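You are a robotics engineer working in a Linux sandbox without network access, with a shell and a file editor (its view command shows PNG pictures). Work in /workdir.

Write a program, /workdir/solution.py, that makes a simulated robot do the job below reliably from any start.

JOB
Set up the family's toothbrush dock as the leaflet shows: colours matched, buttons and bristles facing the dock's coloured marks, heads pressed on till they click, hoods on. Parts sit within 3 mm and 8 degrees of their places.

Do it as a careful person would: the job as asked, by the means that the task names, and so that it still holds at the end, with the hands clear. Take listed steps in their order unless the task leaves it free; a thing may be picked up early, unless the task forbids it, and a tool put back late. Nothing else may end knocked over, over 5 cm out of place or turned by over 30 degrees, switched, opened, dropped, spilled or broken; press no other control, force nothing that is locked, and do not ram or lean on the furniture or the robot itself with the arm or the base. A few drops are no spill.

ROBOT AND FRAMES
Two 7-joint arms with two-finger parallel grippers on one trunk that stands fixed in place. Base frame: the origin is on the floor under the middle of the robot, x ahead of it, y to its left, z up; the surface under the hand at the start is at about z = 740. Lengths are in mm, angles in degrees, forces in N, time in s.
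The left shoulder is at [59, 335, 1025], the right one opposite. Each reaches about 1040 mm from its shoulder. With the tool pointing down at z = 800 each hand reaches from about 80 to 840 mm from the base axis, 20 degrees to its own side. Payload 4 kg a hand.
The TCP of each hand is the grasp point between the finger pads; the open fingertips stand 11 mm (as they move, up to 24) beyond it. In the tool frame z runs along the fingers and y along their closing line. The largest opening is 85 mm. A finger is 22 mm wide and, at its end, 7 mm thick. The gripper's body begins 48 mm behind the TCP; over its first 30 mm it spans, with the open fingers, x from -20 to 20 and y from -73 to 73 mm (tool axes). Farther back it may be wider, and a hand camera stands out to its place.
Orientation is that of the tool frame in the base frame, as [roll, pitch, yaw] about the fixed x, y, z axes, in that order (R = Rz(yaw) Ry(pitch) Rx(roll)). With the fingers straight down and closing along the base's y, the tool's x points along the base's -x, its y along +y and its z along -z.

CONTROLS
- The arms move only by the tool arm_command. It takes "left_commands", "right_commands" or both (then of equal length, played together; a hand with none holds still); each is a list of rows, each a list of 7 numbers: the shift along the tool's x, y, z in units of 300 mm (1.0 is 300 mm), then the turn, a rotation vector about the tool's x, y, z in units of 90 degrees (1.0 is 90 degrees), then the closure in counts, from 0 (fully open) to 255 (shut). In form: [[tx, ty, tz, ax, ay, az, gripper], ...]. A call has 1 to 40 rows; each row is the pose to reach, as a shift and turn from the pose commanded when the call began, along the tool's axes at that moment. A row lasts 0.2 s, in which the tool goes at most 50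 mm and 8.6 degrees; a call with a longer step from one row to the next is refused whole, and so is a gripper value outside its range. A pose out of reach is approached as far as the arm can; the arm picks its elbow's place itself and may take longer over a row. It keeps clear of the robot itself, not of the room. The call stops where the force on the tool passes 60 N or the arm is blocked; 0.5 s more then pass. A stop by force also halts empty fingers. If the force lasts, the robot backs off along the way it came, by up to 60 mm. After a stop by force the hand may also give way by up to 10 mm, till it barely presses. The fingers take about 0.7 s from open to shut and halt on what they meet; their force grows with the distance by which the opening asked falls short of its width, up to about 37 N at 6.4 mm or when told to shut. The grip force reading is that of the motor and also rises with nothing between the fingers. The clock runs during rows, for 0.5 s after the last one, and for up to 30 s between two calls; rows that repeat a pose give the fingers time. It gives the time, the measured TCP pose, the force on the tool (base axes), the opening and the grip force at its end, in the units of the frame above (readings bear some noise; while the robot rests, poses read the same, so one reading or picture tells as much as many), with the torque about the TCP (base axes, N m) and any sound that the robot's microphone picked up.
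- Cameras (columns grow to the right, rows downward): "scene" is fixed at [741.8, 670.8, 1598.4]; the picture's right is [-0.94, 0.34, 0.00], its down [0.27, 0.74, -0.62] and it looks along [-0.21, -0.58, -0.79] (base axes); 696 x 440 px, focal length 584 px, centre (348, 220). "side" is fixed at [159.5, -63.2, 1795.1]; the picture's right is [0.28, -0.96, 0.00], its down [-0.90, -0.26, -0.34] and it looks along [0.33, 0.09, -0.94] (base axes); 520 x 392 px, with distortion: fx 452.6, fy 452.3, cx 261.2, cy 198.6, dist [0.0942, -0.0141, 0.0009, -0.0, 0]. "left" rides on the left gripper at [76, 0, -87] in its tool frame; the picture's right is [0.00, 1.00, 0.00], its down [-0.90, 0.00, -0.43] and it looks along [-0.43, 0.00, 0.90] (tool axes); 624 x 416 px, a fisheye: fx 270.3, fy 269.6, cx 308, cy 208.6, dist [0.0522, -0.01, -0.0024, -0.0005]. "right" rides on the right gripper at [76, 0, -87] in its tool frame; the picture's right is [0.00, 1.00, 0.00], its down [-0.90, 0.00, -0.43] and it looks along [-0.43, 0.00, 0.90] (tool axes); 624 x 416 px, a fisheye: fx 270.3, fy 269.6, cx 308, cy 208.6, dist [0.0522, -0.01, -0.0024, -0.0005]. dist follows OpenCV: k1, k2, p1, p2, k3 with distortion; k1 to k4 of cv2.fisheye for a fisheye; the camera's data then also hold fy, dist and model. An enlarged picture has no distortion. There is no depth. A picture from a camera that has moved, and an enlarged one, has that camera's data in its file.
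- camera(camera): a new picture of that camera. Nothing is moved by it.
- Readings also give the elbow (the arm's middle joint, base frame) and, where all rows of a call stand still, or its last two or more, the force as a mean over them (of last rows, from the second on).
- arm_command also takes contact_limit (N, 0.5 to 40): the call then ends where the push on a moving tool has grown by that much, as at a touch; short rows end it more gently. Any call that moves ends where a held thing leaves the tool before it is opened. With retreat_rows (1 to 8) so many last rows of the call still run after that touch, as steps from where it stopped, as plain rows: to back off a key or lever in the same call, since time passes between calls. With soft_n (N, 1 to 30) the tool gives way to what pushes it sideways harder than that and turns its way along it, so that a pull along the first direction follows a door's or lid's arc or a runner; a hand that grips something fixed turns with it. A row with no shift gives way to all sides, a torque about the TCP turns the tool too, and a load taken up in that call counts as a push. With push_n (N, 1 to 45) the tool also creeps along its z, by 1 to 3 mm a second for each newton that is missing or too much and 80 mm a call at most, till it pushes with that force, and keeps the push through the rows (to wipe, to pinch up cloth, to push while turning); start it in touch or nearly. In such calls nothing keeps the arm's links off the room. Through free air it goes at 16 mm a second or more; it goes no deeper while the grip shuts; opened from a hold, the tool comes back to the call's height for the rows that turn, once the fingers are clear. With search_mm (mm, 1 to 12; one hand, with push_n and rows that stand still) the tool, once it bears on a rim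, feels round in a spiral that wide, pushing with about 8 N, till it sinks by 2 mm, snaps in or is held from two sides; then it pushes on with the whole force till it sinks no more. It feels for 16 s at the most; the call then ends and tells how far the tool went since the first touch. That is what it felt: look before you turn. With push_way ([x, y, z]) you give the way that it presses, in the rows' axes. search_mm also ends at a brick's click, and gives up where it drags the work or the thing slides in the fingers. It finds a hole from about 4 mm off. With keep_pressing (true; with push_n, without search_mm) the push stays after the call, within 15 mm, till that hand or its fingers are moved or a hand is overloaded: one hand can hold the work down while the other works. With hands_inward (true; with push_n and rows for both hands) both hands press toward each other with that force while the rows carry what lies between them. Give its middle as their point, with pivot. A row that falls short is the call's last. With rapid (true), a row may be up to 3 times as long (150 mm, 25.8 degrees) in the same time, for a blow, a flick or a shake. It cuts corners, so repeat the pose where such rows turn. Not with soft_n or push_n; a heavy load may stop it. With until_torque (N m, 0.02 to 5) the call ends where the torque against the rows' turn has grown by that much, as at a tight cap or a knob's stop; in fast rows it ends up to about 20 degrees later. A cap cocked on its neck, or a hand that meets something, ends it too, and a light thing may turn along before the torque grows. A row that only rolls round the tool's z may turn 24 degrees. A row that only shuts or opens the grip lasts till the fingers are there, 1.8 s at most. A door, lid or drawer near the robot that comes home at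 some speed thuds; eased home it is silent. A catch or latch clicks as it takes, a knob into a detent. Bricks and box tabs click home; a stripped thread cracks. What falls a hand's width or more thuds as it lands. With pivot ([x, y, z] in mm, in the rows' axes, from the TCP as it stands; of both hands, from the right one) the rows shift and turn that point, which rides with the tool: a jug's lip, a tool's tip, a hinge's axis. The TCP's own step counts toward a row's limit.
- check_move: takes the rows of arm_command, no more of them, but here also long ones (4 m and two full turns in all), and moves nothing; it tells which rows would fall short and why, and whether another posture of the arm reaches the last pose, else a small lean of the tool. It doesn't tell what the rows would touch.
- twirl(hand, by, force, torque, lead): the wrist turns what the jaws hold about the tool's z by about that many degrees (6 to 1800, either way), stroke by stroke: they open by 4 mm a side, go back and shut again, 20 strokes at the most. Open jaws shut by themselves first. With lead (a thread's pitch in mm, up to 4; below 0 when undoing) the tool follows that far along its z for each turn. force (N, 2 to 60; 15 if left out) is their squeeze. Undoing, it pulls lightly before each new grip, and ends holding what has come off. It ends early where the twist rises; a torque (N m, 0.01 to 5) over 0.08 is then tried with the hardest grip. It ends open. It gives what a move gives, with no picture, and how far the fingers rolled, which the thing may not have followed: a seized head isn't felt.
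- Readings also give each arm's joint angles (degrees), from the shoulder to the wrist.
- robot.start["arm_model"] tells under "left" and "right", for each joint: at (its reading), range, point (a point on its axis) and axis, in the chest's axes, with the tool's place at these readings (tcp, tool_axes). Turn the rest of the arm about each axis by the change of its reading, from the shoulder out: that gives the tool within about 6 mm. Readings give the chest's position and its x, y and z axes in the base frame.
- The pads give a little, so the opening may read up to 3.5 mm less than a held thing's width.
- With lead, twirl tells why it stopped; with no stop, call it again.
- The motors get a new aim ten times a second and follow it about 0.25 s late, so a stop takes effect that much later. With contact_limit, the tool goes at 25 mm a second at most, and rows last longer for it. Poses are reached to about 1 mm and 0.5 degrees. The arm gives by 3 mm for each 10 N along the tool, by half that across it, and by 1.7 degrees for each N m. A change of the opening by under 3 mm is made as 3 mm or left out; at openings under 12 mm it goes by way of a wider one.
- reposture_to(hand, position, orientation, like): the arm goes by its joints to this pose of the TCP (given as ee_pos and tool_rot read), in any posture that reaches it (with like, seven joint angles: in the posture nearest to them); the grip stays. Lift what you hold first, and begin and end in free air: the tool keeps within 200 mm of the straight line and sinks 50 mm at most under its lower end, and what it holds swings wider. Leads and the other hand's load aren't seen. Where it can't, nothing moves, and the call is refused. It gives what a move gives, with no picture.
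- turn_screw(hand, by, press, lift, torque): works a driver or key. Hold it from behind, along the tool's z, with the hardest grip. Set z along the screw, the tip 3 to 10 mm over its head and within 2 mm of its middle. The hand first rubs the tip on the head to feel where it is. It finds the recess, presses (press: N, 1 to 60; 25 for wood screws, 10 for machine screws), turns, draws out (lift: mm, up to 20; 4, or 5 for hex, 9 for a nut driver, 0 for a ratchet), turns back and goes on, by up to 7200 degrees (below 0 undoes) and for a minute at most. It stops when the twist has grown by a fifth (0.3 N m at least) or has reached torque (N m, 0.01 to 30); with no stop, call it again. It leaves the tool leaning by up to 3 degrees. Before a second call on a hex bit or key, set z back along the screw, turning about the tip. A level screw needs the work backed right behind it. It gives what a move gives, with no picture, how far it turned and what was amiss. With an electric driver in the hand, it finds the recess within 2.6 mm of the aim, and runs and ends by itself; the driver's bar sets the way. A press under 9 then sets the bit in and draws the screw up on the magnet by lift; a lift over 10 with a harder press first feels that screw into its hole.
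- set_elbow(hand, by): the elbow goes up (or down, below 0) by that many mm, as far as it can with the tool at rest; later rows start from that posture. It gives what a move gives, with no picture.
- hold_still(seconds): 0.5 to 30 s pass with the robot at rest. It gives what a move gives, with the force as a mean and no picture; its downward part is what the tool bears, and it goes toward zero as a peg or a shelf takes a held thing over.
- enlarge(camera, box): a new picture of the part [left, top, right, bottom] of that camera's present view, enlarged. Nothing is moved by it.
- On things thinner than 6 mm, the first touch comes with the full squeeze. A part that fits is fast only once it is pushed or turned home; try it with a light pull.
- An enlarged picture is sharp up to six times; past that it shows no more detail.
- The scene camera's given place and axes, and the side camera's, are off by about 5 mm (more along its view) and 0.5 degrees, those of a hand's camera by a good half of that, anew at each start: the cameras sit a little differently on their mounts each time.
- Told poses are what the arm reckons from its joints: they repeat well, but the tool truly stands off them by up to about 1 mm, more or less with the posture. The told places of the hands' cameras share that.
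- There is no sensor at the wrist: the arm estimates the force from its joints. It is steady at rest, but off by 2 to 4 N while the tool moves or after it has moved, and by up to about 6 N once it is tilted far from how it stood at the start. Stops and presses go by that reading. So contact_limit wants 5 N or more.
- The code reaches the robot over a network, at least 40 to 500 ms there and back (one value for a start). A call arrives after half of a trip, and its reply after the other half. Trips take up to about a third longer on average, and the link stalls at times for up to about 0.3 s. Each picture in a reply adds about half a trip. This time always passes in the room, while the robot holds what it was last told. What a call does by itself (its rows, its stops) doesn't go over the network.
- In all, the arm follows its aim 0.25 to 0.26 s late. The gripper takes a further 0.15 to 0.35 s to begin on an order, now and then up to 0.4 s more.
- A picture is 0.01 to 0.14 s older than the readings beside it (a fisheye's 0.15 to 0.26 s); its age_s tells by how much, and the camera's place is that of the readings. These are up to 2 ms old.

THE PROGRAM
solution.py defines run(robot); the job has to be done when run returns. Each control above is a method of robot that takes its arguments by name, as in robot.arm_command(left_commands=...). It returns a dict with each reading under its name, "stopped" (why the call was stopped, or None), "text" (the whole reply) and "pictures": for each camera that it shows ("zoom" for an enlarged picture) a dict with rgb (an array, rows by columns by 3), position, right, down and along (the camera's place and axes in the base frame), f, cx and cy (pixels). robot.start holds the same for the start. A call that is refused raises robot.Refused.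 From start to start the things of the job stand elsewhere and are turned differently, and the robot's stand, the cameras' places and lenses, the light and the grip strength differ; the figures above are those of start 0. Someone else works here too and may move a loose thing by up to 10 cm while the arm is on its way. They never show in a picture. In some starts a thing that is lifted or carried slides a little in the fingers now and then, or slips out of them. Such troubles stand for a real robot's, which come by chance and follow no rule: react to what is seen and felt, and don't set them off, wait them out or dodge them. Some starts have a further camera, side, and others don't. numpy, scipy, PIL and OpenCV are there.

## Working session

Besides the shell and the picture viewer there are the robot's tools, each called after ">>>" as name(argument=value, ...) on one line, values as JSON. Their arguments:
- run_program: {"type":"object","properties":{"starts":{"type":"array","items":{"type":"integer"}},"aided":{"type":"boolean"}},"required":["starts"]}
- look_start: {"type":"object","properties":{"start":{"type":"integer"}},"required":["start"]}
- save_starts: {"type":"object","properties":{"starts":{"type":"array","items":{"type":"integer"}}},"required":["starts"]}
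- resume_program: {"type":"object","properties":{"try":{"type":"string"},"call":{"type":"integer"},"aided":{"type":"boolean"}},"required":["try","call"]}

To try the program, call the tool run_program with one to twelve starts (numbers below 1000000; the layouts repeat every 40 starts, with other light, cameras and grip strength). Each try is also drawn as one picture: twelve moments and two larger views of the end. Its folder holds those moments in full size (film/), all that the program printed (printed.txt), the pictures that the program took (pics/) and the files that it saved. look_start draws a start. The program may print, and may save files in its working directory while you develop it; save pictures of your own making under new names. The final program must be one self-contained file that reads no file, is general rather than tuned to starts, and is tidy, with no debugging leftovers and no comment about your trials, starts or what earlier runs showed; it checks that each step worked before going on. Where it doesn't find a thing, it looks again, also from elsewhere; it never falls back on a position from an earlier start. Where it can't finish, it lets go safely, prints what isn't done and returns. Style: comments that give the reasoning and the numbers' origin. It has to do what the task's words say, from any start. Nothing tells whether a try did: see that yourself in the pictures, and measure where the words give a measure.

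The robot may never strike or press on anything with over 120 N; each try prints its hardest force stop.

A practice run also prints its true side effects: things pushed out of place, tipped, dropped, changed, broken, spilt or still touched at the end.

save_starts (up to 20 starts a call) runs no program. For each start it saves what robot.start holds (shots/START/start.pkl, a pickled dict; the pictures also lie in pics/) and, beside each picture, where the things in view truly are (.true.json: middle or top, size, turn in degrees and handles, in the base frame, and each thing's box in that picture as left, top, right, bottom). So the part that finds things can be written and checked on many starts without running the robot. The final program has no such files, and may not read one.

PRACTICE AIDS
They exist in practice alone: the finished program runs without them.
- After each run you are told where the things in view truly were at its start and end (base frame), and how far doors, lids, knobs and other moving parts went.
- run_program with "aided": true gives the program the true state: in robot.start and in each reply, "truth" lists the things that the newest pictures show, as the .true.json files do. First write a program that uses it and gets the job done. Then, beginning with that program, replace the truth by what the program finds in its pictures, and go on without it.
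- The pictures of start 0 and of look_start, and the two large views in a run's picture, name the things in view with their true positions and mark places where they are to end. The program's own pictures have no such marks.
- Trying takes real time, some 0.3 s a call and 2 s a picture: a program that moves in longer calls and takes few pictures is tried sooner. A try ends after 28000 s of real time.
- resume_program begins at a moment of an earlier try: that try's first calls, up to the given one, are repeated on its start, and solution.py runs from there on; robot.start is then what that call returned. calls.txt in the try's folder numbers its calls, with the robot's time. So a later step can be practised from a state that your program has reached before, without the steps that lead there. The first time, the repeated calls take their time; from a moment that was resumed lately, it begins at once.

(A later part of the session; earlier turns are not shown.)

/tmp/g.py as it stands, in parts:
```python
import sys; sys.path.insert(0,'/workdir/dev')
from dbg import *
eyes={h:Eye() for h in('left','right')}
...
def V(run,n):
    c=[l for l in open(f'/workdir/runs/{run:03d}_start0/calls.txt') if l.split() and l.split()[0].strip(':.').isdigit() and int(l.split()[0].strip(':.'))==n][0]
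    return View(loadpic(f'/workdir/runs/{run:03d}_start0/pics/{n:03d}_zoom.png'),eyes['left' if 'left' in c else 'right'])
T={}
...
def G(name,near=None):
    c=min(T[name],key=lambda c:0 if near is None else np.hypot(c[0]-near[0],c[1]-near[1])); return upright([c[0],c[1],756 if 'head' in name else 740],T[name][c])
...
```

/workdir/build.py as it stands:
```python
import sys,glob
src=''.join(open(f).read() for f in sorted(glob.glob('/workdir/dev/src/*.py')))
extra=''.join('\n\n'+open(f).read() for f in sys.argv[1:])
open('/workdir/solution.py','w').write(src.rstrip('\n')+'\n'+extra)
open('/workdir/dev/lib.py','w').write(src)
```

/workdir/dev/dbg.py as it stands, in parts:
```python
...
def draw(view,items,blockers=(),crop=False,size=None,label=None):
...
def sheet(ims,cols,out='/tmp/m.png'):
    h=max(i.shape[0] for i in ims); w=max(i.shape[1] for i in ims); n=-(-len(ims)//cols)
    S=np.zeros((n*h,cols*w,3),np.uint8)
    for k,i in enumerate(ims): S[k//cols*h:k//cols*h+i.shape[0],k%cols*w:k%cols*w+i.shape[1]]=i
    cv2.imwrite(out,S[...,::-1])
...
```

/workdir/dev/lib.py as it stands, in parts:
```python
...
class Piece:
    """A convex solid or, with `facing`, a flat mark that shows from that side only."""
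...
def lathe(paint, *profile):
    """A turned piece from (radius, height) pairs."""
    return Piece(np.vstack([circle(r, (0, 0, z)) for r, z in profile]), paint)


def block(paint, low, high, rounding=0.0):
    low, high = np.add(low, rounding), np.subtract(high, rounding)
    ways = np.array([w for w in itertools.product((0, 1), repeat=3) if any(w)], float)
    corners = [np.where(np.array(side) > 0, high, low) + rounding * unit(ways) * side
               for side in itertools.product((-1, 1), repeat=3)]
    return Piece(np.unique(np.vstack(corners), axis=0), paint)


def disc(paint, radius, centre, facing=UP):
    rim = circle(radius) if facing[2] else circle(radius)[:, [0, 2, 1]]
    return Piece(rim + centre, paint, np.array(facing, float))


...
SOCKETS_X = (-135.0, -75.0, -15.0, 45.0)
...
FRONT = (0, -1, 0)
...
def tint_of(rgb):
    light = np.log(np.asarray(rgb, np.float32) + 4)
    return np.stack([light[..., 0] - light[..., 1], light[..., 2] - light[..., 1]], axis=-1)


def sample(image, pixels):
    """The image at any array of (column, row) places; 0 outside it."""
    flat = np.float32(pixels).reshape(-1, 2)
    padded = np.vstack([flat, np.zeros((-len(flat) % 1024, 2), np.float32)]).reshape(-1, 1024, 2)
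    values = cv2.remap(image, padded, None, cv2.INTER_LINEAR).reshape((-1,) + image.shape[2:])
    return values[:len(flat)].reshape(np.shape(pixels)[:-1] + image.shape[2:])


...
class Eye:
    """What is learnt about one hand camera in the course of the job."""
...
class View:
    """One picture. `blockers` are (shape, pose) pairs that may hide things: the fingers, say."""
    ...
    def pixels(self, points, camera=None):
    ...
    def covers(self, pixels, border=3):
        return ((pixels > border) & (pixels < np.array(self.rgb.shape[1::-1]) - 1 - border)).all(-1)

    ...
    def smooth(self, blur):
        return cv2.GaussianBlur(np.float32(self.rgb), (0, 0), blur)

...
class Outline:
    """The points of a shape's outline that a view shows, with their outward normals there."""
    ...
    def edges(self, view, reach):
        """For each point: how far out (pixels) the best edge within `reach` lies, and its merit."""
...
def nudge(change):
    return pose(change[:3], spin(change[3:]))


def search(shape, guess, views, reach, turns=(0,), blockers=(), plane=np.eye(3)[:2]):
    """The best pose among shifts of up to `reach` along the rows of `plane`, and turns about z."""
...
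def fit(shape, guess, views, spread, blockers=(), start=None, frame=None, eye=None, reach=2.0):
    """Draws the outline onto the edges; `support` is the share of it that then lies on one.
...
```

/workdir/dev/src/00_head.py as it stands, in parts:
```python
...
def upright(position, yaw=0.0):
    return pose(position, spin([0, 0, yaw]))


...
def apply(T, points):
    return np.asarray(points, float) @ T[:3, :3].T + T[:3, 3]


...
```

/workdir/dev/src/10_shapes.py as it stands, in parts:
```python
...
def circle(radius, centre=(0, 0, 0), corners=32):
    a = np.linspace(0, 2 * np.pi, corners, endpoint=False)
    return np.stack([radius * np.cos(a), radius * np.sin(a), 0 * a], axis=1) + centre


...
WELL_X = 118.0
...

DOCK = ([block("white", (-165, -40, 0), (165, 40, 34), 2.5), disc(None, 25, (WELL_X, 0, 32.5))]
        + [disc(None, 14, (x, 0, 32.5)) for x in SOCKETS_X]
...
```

View /tmp/m.png

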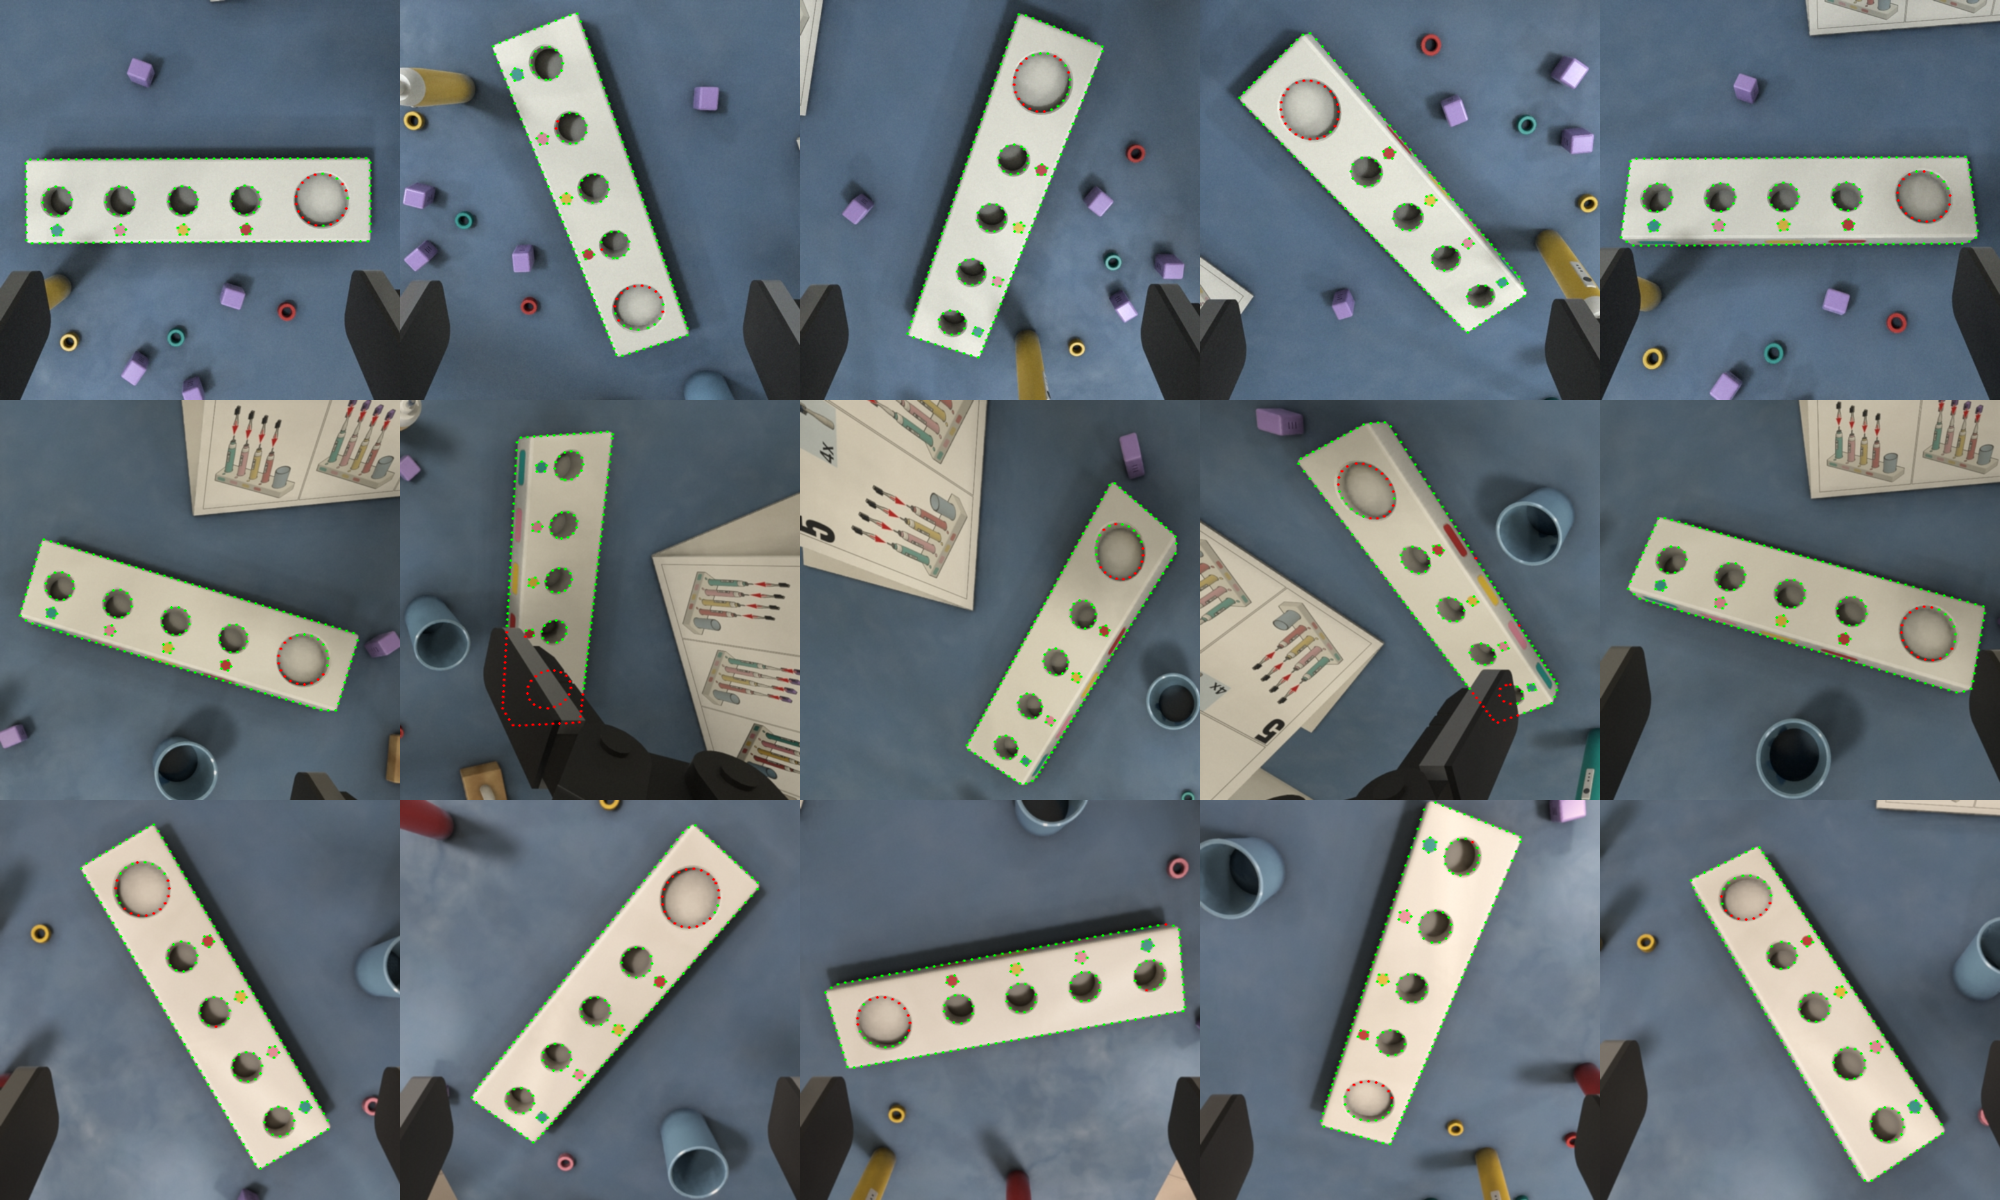

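```bash
cd /workdir && grep -n "h=\|'right'\|'left'" runs/004_start0/solution.py | tail -4 | cut -c1-150; grep -n "h=" runs/005_start0/solution.py | tail -2| cut -c1-150; python3 - <<'E'
s=open('/tmp/g.py').read()
a=s.index('    c=[l'); b=s.index('    return View')
s=s[:a]+"    c='right' if run==4 else 'left'\n"+s[b:]
open('/tmp/g.py','w').write(s)
E
python3 /tmp/g.py
```

```text
74:        b.move('right',p+[0,0,100],R)
75:    b.jump('right',[450,-250,1050],toolR(180,0))
79:        r=b.jump('left',p+[0,0,80],R); b.move('left',p,R); b.zoom('left',T+[0,0,12],25); b.zoom('left',[481,201,825],95)
80:        b.move('left',p+[0,0,80],R)
63:    a=(L1**2-L2**2+d*d)/(2*d); h=np.sqrt(L1**2-a*a)
83:    s=1 if h=='left' else -1
head (490.00 -211.00 756.00 yaw -109.0 lean 0.0) (490.40 -211.00 756.00 yaw -109.0 lean 0.0) (490.26 -211.71 754.54 yaw -107.0 lean 0.9) 0.5394736842105263 1.608973741531372
hood (474.00 23.00 740.00 yaw 162.0 lean 0.0) (472.40 22.60 740.00 yaw 162.0 lean 0.0) (472.88 23.05 738.69 yaw 161.6 lean 0.2) 0.6346153846153846 0.9062268733978271
ring (455.00 -33.00 740.00 yaw 20.0 lean 0.0) (453.40 -33.40 740.00 yaw 20.0 lean 0.0) (453.78 -33.25 739.37 yaw 19.9 lean 0.1) 0.7307692307692307 0.7242953777313232
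handle (481.00 201.00 740.00 yaw -47.0 lean 0.0) (481.00 199.80 740.00 yaw -47.0 lean 0.0) (480.49 201.25 739.59 yaw -45.7 lean 0.6) 0.6126609442060086 1.6184968948364258
dock (569.00 56.00 740.00 yaw -90.0 lean 0.0) (569.00 55.60 740.00 yaw -90.0 lean 0.0) (569.68 55.63 739.93 yaw -90.4 lean 0.1) 0.4788732394366197 0.4405689239501953
```

View /tmp/m.png

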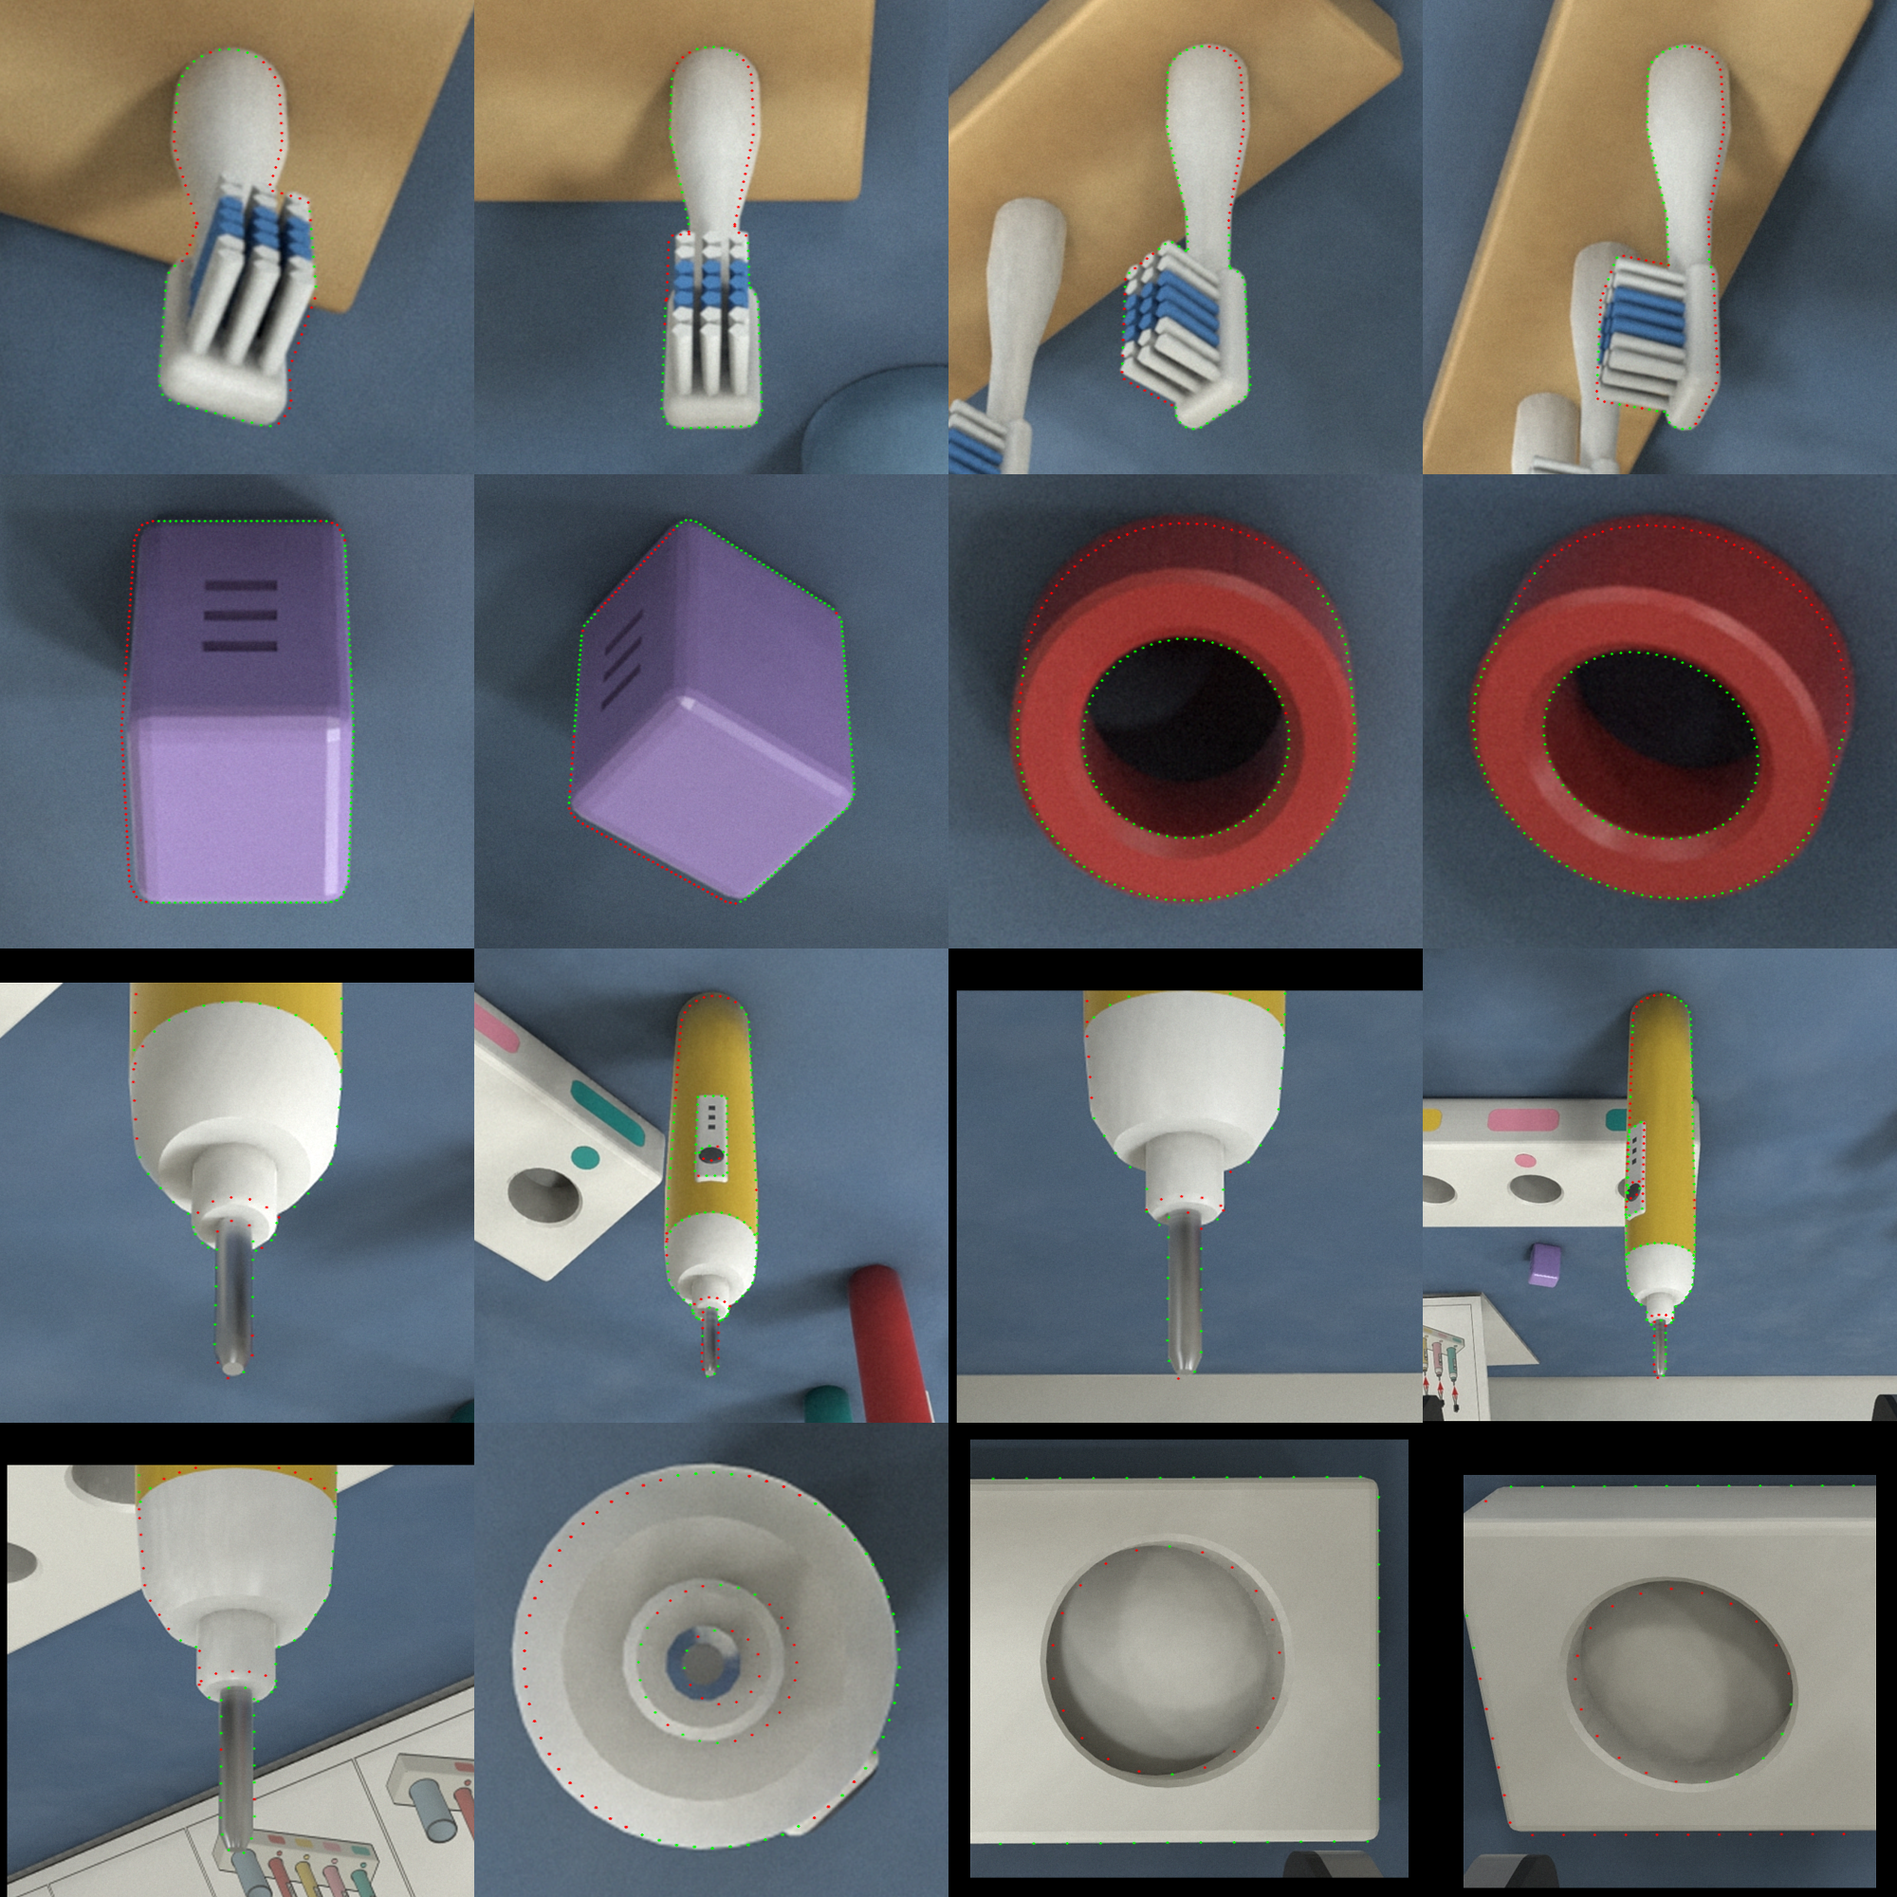

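```bash
cd /workdir && cat > dev/shapefit.py <<'E'
from dbg import *
from scipy.spatial import cKDTree
def shapefit(build,p0,obs,sig=0.6,rounds=(1.2,0.9,0.6,0.5,0.4,0.4),free=(2,2,.7,.1,.1,2)):
    """obs: list of (view,pose). every view gets its own pose change"""
    names=list(p0); p=np.array([p0[k] for k in names],float); pp=p.copy(); obs=[[v,T,np.zeros(6)] for v,T in obs]; n=len(p); free=np.array(free,float)
    for band in rounds:
        shape=build(**dict(zip(names,p))); alts=[build(**dict(zip(names,p+0.1*np.eye(n)[k]))) for k in range(n)]
        N=n+6*len(obs); H=np.zeros((N,N)); g=np.zeros(N); rs=[]
        for j,(v,T,c) in enumerate(obs):
            P=T@nudge(c); l=Outline(shape,P,v,count=700)
            if len(l.points)<20: continue
            w=max(band*l.scale,2.5); m,q=l.edges(v,w); J=np.zeros((len(m),N)); ok=np.ones(len(m),bool)
            for k,a in enumerate(alts):
                l2=Outline(a,P,v,count=2500); d,i=cKDTree(l2.pixels).query(l.pixels)
                J[:,k]=((l2.pixels[i]-l.pixels)*l2.normals[i]).sum(1)/0.1/l.scale; ok&=(np.abs(J[:,k])<2.5)&((l2.normals[i]*l.normals).sum(1)>0.9)
            for k in range(6): J[:,n+6*j+k]=((v.pixels(apply(T@nudge(c+0.01*np.eye(6)[k]),l.points))-l.pixels)*l.normals).sum(1)/0.01/l.scale
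            W=ok*q*np.maximum(1-(m/w)**2,0)**2*40/len(m)/max(0.1,0.4/l.scale)**2; r=m/l.scale
            H+=J.T@(J*W[:,None]); g+=J.T@(W*r); rs.append(np.sqrt((W*r*r).sum()/W.sum()))
        x=np.hstack([p-pp]+[o[2] for o in obs]); S=np.hstack([np.full(n,sig)]+[free]*len(obs))
        d=np.linalg.solve(H+np.diag(S**-2),g-x/S**2); p+=d[:n]
        for j,o in enumerate(obs): o[2]=o[2]+d[n+6*j:n+6*j+6]
    sd=np.sqrt(np.diag(np.linalg.inv(H+np.diag(S**-2))))
    print(' '.join(f'{k}={a:.2f}({s:.2f})' for k,a,s in zip(names,p,sd)),'rms',np.round(np.median(rs),3))
    return build(**dict(zip(names,p))),[(v,T@nudge(c)) for v,T,c in obs]
def head(r0,r1,z1,r2,z2,r3,w,yf,yb,zl,zh,rd,bw,by,bl,bh):
    return [lathe("white", (r0, 0), (r1, z1), (r2, z2)), lathe("white", (r2, z2), (r3, 52)),
        block("white", (-w, -yf, zl), (w, yb, zh), min(rd,(yf+yb)/2-.05)), block("white", (-bw, -by, bl), (bw, -1, bh), 0.8)]
def hood(a,b,h,rd): return [block("purple", (-a, -b, 0), (a, b, h), rd)]
def ring(r,c0,c1,h,b,zb,colour='red'): return [lathe(colour, (r-c0, 0), (r, c0), (r, h-c1), (r-c1, h)), disc(None, b, (0, 0, zb))]
def handle(r0,z0,r1,r2,z2,r3,z3,r4,z4,r5,z5,z6,r7,z7,z8,pw,py,pl,ph,br,by,bz,colour='yellow'):
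    face = [(x, -py, z) for x in (-pw, pw) for z in (pl, ph)]
    return [lathe(colour, (r0-1.5, 0), (r0, z0), (r1, 100), (r2, z2)), lathe("white", (r2, z2), (r3, z3), (r4, z4)),
            lathe("white", (r5, z4), (r5, z5), (3.8, z6)), lathe("steel", (r7, z6), (r7, z7), (1, z8)),
            Piece(face, "white", np.array(FRONT, float)), disc("dark", br, (0, -by, bz), FRONT)]
def beaker(r0,r1,h,ri): return [lathe("beaker", (r0-1.5, 0), (r0, 2), (r1, h-.7), (r1-.5, h)), disc(None, ri, (0, 0, h))]
def dock(a,b,rd,wr,wx,hr,zr,dr,dy):
    return ([block("white", (-a, -b, 0), (a, b, 34), rd), disc(None, wr, (wx, 0, zr))]+ [disc(None, hr, (x, 0, zr)) for x in SOCKETS_X]+ [disc(None, dr, (x, -dy, 34)) for x in SOCKETS_X])
E
python3 - <<'E'
s=open('/tmp/g.py').read(); s=s[:s.index('ims=[]')].replace('from dbg','from shapefit')
s+='''
ims=[]
for build,p0,g,vs in ((head,dict(r0=6.9,r1=6.9,z1=14,r2=3.5,z2=36,r3=3.1,w=6.1,yf=2.3,yb=2.3,zl=51,zh=74,rd=1.8,bw=5.1,by=12.4,bl=52.5,bh=72),G('toothbrush head',(490,-211)),[V(4,n) for n in(9,14,19,24)]),
  (hood,dict(a=8.8,b=9.9,h=28,rd=1.5),G('bristle hood',(474,23)),[V(4,n) for n in(30,36)]),
  (ring,dict(r=8.5,c0=.3,c1=.5,h=8,b=5.2,zb=7.2),G('red collar ring'),[V(4,n) for n in(31,37)]),
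  (handle,dict(r0=13.2,z0=2,r1=13.2,r2=12.8,z2=124,r3=11.6,z3=135,r4=8.6,z4=140,r5=4.7,z5=148,z6=149,r7=2,z7=166.5,z8=169,pw=4.5,py=13.8,pl=70,ph=110,br=3.5,by=14.2,bz=100),G('yellow toothbrush handle'),[V(5,n) for n in(6,7,12,13,18,19,24)]),
  (dock,dict(a=165,b=40,rd=2.5,wr=26,wx=118,hr=14,zr=32.5,dr=5.5,dy=28),G('toothbrush dock'),[V(5,n) for n in(30,31,37,38,32,39)])):
    shape=build(**p0); obs=[(v,fit(shape,search(shape,g,[v],4),[v],(3,3,.3,.05,.05,3)).pose) for v in vs]
    shape,obs=shapefit(build,p0,obs)
    ims+=[draw(v,[(shape,T)],crop=True,size=380) for v,T in obs[:4]]
sheet(ims[:12]+ims[14:],4)
'''
open('/tmp/g2.py','w').write(s)
E
time python3 /tmp/g2.py
```

```text
r0=7.00(0.05) r1=7.07(0.04) z1=14.22(0.27) r2=3.54(0.06) z2=35.57(0.32) r3=3.09(0.13) w=6.06(0.03) yf=2.13(0.13) yb=2.96(0.08) zl=50.10(0.19) zh=73.83(0.12) rd=2.16(0.11) bw=4.59(0.05) by=12.29(0.08) bl=52.08(0.15) bh=71.60(0.13) rms 0.063
a=8.76(0.04) b=10.24(0.06) h=27.95(0.16) rd=2.01(0.14) rms 0.045
r=8.68(0.05) c0=0.20(0.38) c1=0.48(0.44) h=7.99(0.43) b=5.18(0.03) zb=7.28(0.36) rms 0.02
r0=13.68(0.06) z0=2.31(0.21) r1=13.63(0.05) r2=12.83(0.03) z2=124.47(0.09) r3=11.81(0.05) z3=134.60(0.15) r4=8.78(0.11) z4=139.60(0.13) r5=4.82(0.04) z5=147.57(0.12) z6=148.62(0.09) r7=1.99(0.02) z7=166.52(0.21) z8=168.53(0.12) pw=4.57(0.06) py=13.62(0.19) pl=69.95(0.27) ph=110.09(0.23) br=3.61(0.12) by=13.80(0.23) bz=100.71(0.28) rms 0.057
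a=164.80(0.11) b=40.00(0.06) rd=3.25(0.16) wr=26.23(0.04) wx=117.62(0.13) hr=14.20(0.03) zr=31.91(0.10) dr=5.46(0.02) dy=27.91(0.06) rms 0.056
real	0m12.820s
user	0m13.508s
sys	0m1.725s
```

```bash
cd /workdir && python3 - <<'E'
s=open('dev/src/10_shapes.py').read()
a=s.index('DOCK = (')
s=s[:a]+'''DOCK = ([block("white", (-165, -40, 0), (165, 40, 34), 3), disc(None, 26.2, (WELL_X, 0, 32))]
        + [disc(None, 14.2, (x, 0, 32)) for x in SOCKETS_X]
        + [disc(None, 5.5, (x, -28, 34)) for x in SOCKETS_X])
RACK = [block("wood", (-100, -23, 0), (100, 23, 16), 1.5)]
# The leaflet is a board that leans back over its base plate; its origin is under the front edge.
LEAFLET = [Piece([(x, y, z) for x in (-216, 216)
                  for y, z in ((0, 0), (205, 0), (150, 268), (165, 262))], "white")]
BEAKER = [lathe("beaker", (22.5, 0), (24, 2), (27.75, 79.3), (27.2, 80)), disc(None, 25.3, (0, 0, 80))]
HEAD = [lathe("white", (7, 0), (7, 14), (3.5, 35.7)), lathe("white", (3.5, 35.7), (3.1, 52)),
        block("white", (-6, -2.2, 50), (6, 2.9, 74), 2.1),
        block("white", (-4.6, -12.3, 52), (4.6, -1, 71.7), 0.8)]
HOOD = [block("purple", (-8.75, -10.25, 0), (8.75, 10.25, 28), 2)]
PANEL = [Piece([(x, -13.8, z) for x in (-4.5, 4.5) for z in (70, 110)], "white", np.array(FRONT)),
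         disc("dark", 3.6, (0, -14, 100.6), FRONT)]


def handle_shape(colour):
    return [lathe(colour, (12, 0), (13.55, 2), (13.55, 100), (12.8, 124.5)),
            lathe("white", (12.8, 124.5), (11.8, 134.8), (8.8, 139.8)),
            lathe("white", (4.8, 139.8), (4.8, 147.8), (3.8, 148.8)),
            lathe("steel", (2, 148.8), (2, 166.7), (1, 168.8))]


def ring_shape(colour):
    return [lathe(colour, (8.4, 0), (8.65, 0.3), (8.65, 7.5), (8.15, 8)), disc(None, 5.2, (0, 0, 7.3))]


'''
open('dev/src/10_shapes.py','w').write(s)
E
python3 build.py
cat > /tmp/col.py <<'E'
import sys; sys.path.insert(0,'/workdir/dev')
from dbg import *
rows=[]
for s in (0,2,5,6,7,10,13,17):
    L=pickle.load(open(f'/workdir/runs/010_start{s}/log.pkl','rb'))
    TT={(t['name'],tuple(t['centre'])):t for e in L for t in e['truth']}
    for h in ('right','left'):
        eye=Eye(); E=[e for e in L if e['hand']==h]
        V=[View(e['pic'],eye) for e in E[:4]]
        g=np.stack(np.meshgrid(np.arange(350,750,10),np.arange(-400,400,10),[740]),-1).reshape(-1,3)
        px=[(v,v.pixels(g)) for v in V]
        tt=np.vstack([tint_of(sample(v.smooth(1),p[v.covers(p)&(p[:,1]<240)])) for v,p in px]); eye.table_tint=np.median(tt,0)
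        o={}
        for (n,c),t in TT.items():
            if 'handle' in n: P=np.array([[c[0],c[1],z] for z in(770,790)]); k=n.split()[0]
            elif 'hood' in n: P=np.array([[c[0],c[1],760]]);k='purple'
            elif 'ring' in n: P=circle(7,(c[0],c[1],747),8);k='r'+n.split()[0]
            elif 'dock' in n: P=apply(upright([c[0],c[1],774],t['yaw']),[(x,25,0) for x in(-100,0,80)]);k='white'
            elif 'head' in n: P=apply(upright([c[0],c[1],756],t['yaw']),[(x,y,0) for x in(-20,20) for y in(-10,15)]);k='wood'
            else: continue
            for v in V:
                p=v.pixels(P); ok=v.covers(p,20)&(p[:,1]<240)&(np.abs(p[:,0]-308)<230)
                if ok.all():
                    ti=tint_of(sample(v.smooth(.7),p))-eye.table_tint
                    o.setdefault(k,[]).append(np.median(ti,0))
        print(s,h[0],eye.table_tint,' '.join('%s(%.2f %.2f)'%(k,*np.median(o[k],0)) for k in('white','wood','purple','teal','rteal','pink','rpink','red','rred','yellow','ryellow') if k in o))
E
python3 /tmp/col.py
```

```text
0 r [-0.19  0.16] white(0.19 -0.22) wood(0.35 -0.50) purple(0.31 0.16) rteal(-0.29 -0.13) rred(0.60 -0.06) yellow(0.37 -1.07) ryellow(0.29 -0.51)
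0 l [-0.19  0.16] white(0.20 -0.22) wood(0.40 -0.52) purple(0.34 0.17) teal(-0.54 -0.18) rteal(-0.25 -0.11) pink(0.60 -0.03) rpink(0.42 -0.05) red(0.70 -0.15) rred(0.47 -0.05) yellow(0.33 -0.88) ryellow(0.26 -0.45)
2 r [-0.07  0.08] white(0.16 -0.21) wood(0.36 -0.51) purple(0.32 0.18) teal(-0.85 -0.19) rteal(-0.24 -0.10) rpink(0.32 -0.02) red(1.20 -0.14) rred(0.45 -0.02) yellow(0.33 -1.02) ryellow(0.18 -0.32)
2 l [-0.09  0.08] white(0.18 -0.21) wood(0.40 -0.55) purple(0.33 0.18) teal(-0.54 -0.17) rteal(-0.33 -0.13) pink(0.39 -0.10) rpink(0.44 -0.06) red(1.07 -0.09) rred(0.66 -0.10) yellow(0.26 -0.64) ryellow(0.26 -0.56)
5 r [-0.16  0.14] wood(0.35 -0.51) purple(0.32 0.17) rteal(-0.26 -0.12) pink(0.65 -0.08) rpink(0.40 -0.04) red(1.28 -0.24) yellow(0.38 -1.23) ryellow(0.24 -0.56)
5 l [-0.15  0.11] wood(0.38 -0.52) purple(0.33 0.18) teal(-0.74 -0.21) rteal(-0.29 -0.11) pink(0.48 -0.09) rpink(0.41 -0.01) red(1.17 -0.18) rred(0.52 -0.06) yellow(0.34 -0.99) ryellow(0.21 -0.49)
6 r [-0.16  0.11] white(0.19 -0.21) wood(0.36 -0.47) purple(0.32 0.20) rteal(-0.40 -0.13) rpink(0.45 -0.04) rred(0.76 -0.11)
6 l [-0.18  0.11] white(0.20 -0.23) wood(0.39 -0.54) purple(0.33 0.20) teal(-0.40 -0.16) rteal(-0.37 -0.11) pink(0.59 0.01) rpink(0.44 -0.03) red(0.68 -0.16) rred(0.59 -0.07) yellow(0.33 -1.05) ryellow(0.26 -0.56)
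7 r [-0.17  0.11] white(0.18 -0.20) wood(0.37 -0.53) purple(0.32 0.17) teal(-0.82 -0.15) rteal(-0.35 -0.10) pink(0.61 0.00) rpink(0.41 -0.03) red(1.12 -0.10) rred(0.61 -0.06) yellow(0.33 -1.00) ryellow(0.22 -0.50)
7 l [-0.15  0.1 ] white(0.19 -0.23) wood(0.37 -0.52) purple(0.32 0.16) teal(-0.68 -0.19) rteal(-0.33 -0.08) pink(0.50 -0.06) rpink(0.31 -0.02) red(0.71 -0.18) rred(0.65 -0.07) yellow(0.34 -1.01) ryellow(0.19 -0.38)
10 r [-0.14  0.09] white(0.18 -0.20) wood(0.32 -0.39) purple(0.31 0.19) rteal(-0.12 -0.03) rpink(0.18 0.00) red(1.27 -0.23) rred(0.08 -0.02)
10 l [-0.18  0.11] wood(0.38 -0.49) purple(0.32 0.20) teal(-0.46 -0.22) rteal(-0.34 -0.09) pink(0.67 -0.04) rpink(0.44 -0.03) red(1.05 -0.12) rred(0.59 -0.06) yellow(0.30 -0.71) ryellow(0.28 -0.48)
13 r [-0.15  0.1 ] white(0.19 -0.20) wood(0.36 -0.49) purple(0.31 0.17) rteal(-0.30 -0.13) rpink(0.48 -0.04) rred(0.72 -0.09) yellow(0.35 -1.07) ryellow(0.29 -0.66)
13 l [-0.13  0.09] white(0.19 -0.23) wood(0.40 -0.55) purple(0.34 0.18) teal(-0.31 -0.19) rteal(-0.17 -0.09) pink(0.41 -0.09) rpink(0.47 -0.05) red(0.94 -0.13) rred(0.61 -0.09) yellow(0.33 -0.89) ryellow(0.27 -0.55)
17 r [-0.09  0.1 ] white(0.19 -0.22) wood(0.31 -0.38) purple(0.31 0.16) rpink(0.30 -0.05) ryellow(0.25 -0.55)
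17 l [-0.12  0.11] white(0.19 -0.20) wood(0.36 -0.47) purple(0.33 0.20) teal(-0.81 -0.18) rteal(-0.25 -0.10) pink(0.62 -0.02) rpink(0.34 -0.01) red(0.68 -0.12) rred(0.37 -0.03) yellow(0.32 -0.88) ryellow(0.21 -0.37)
```

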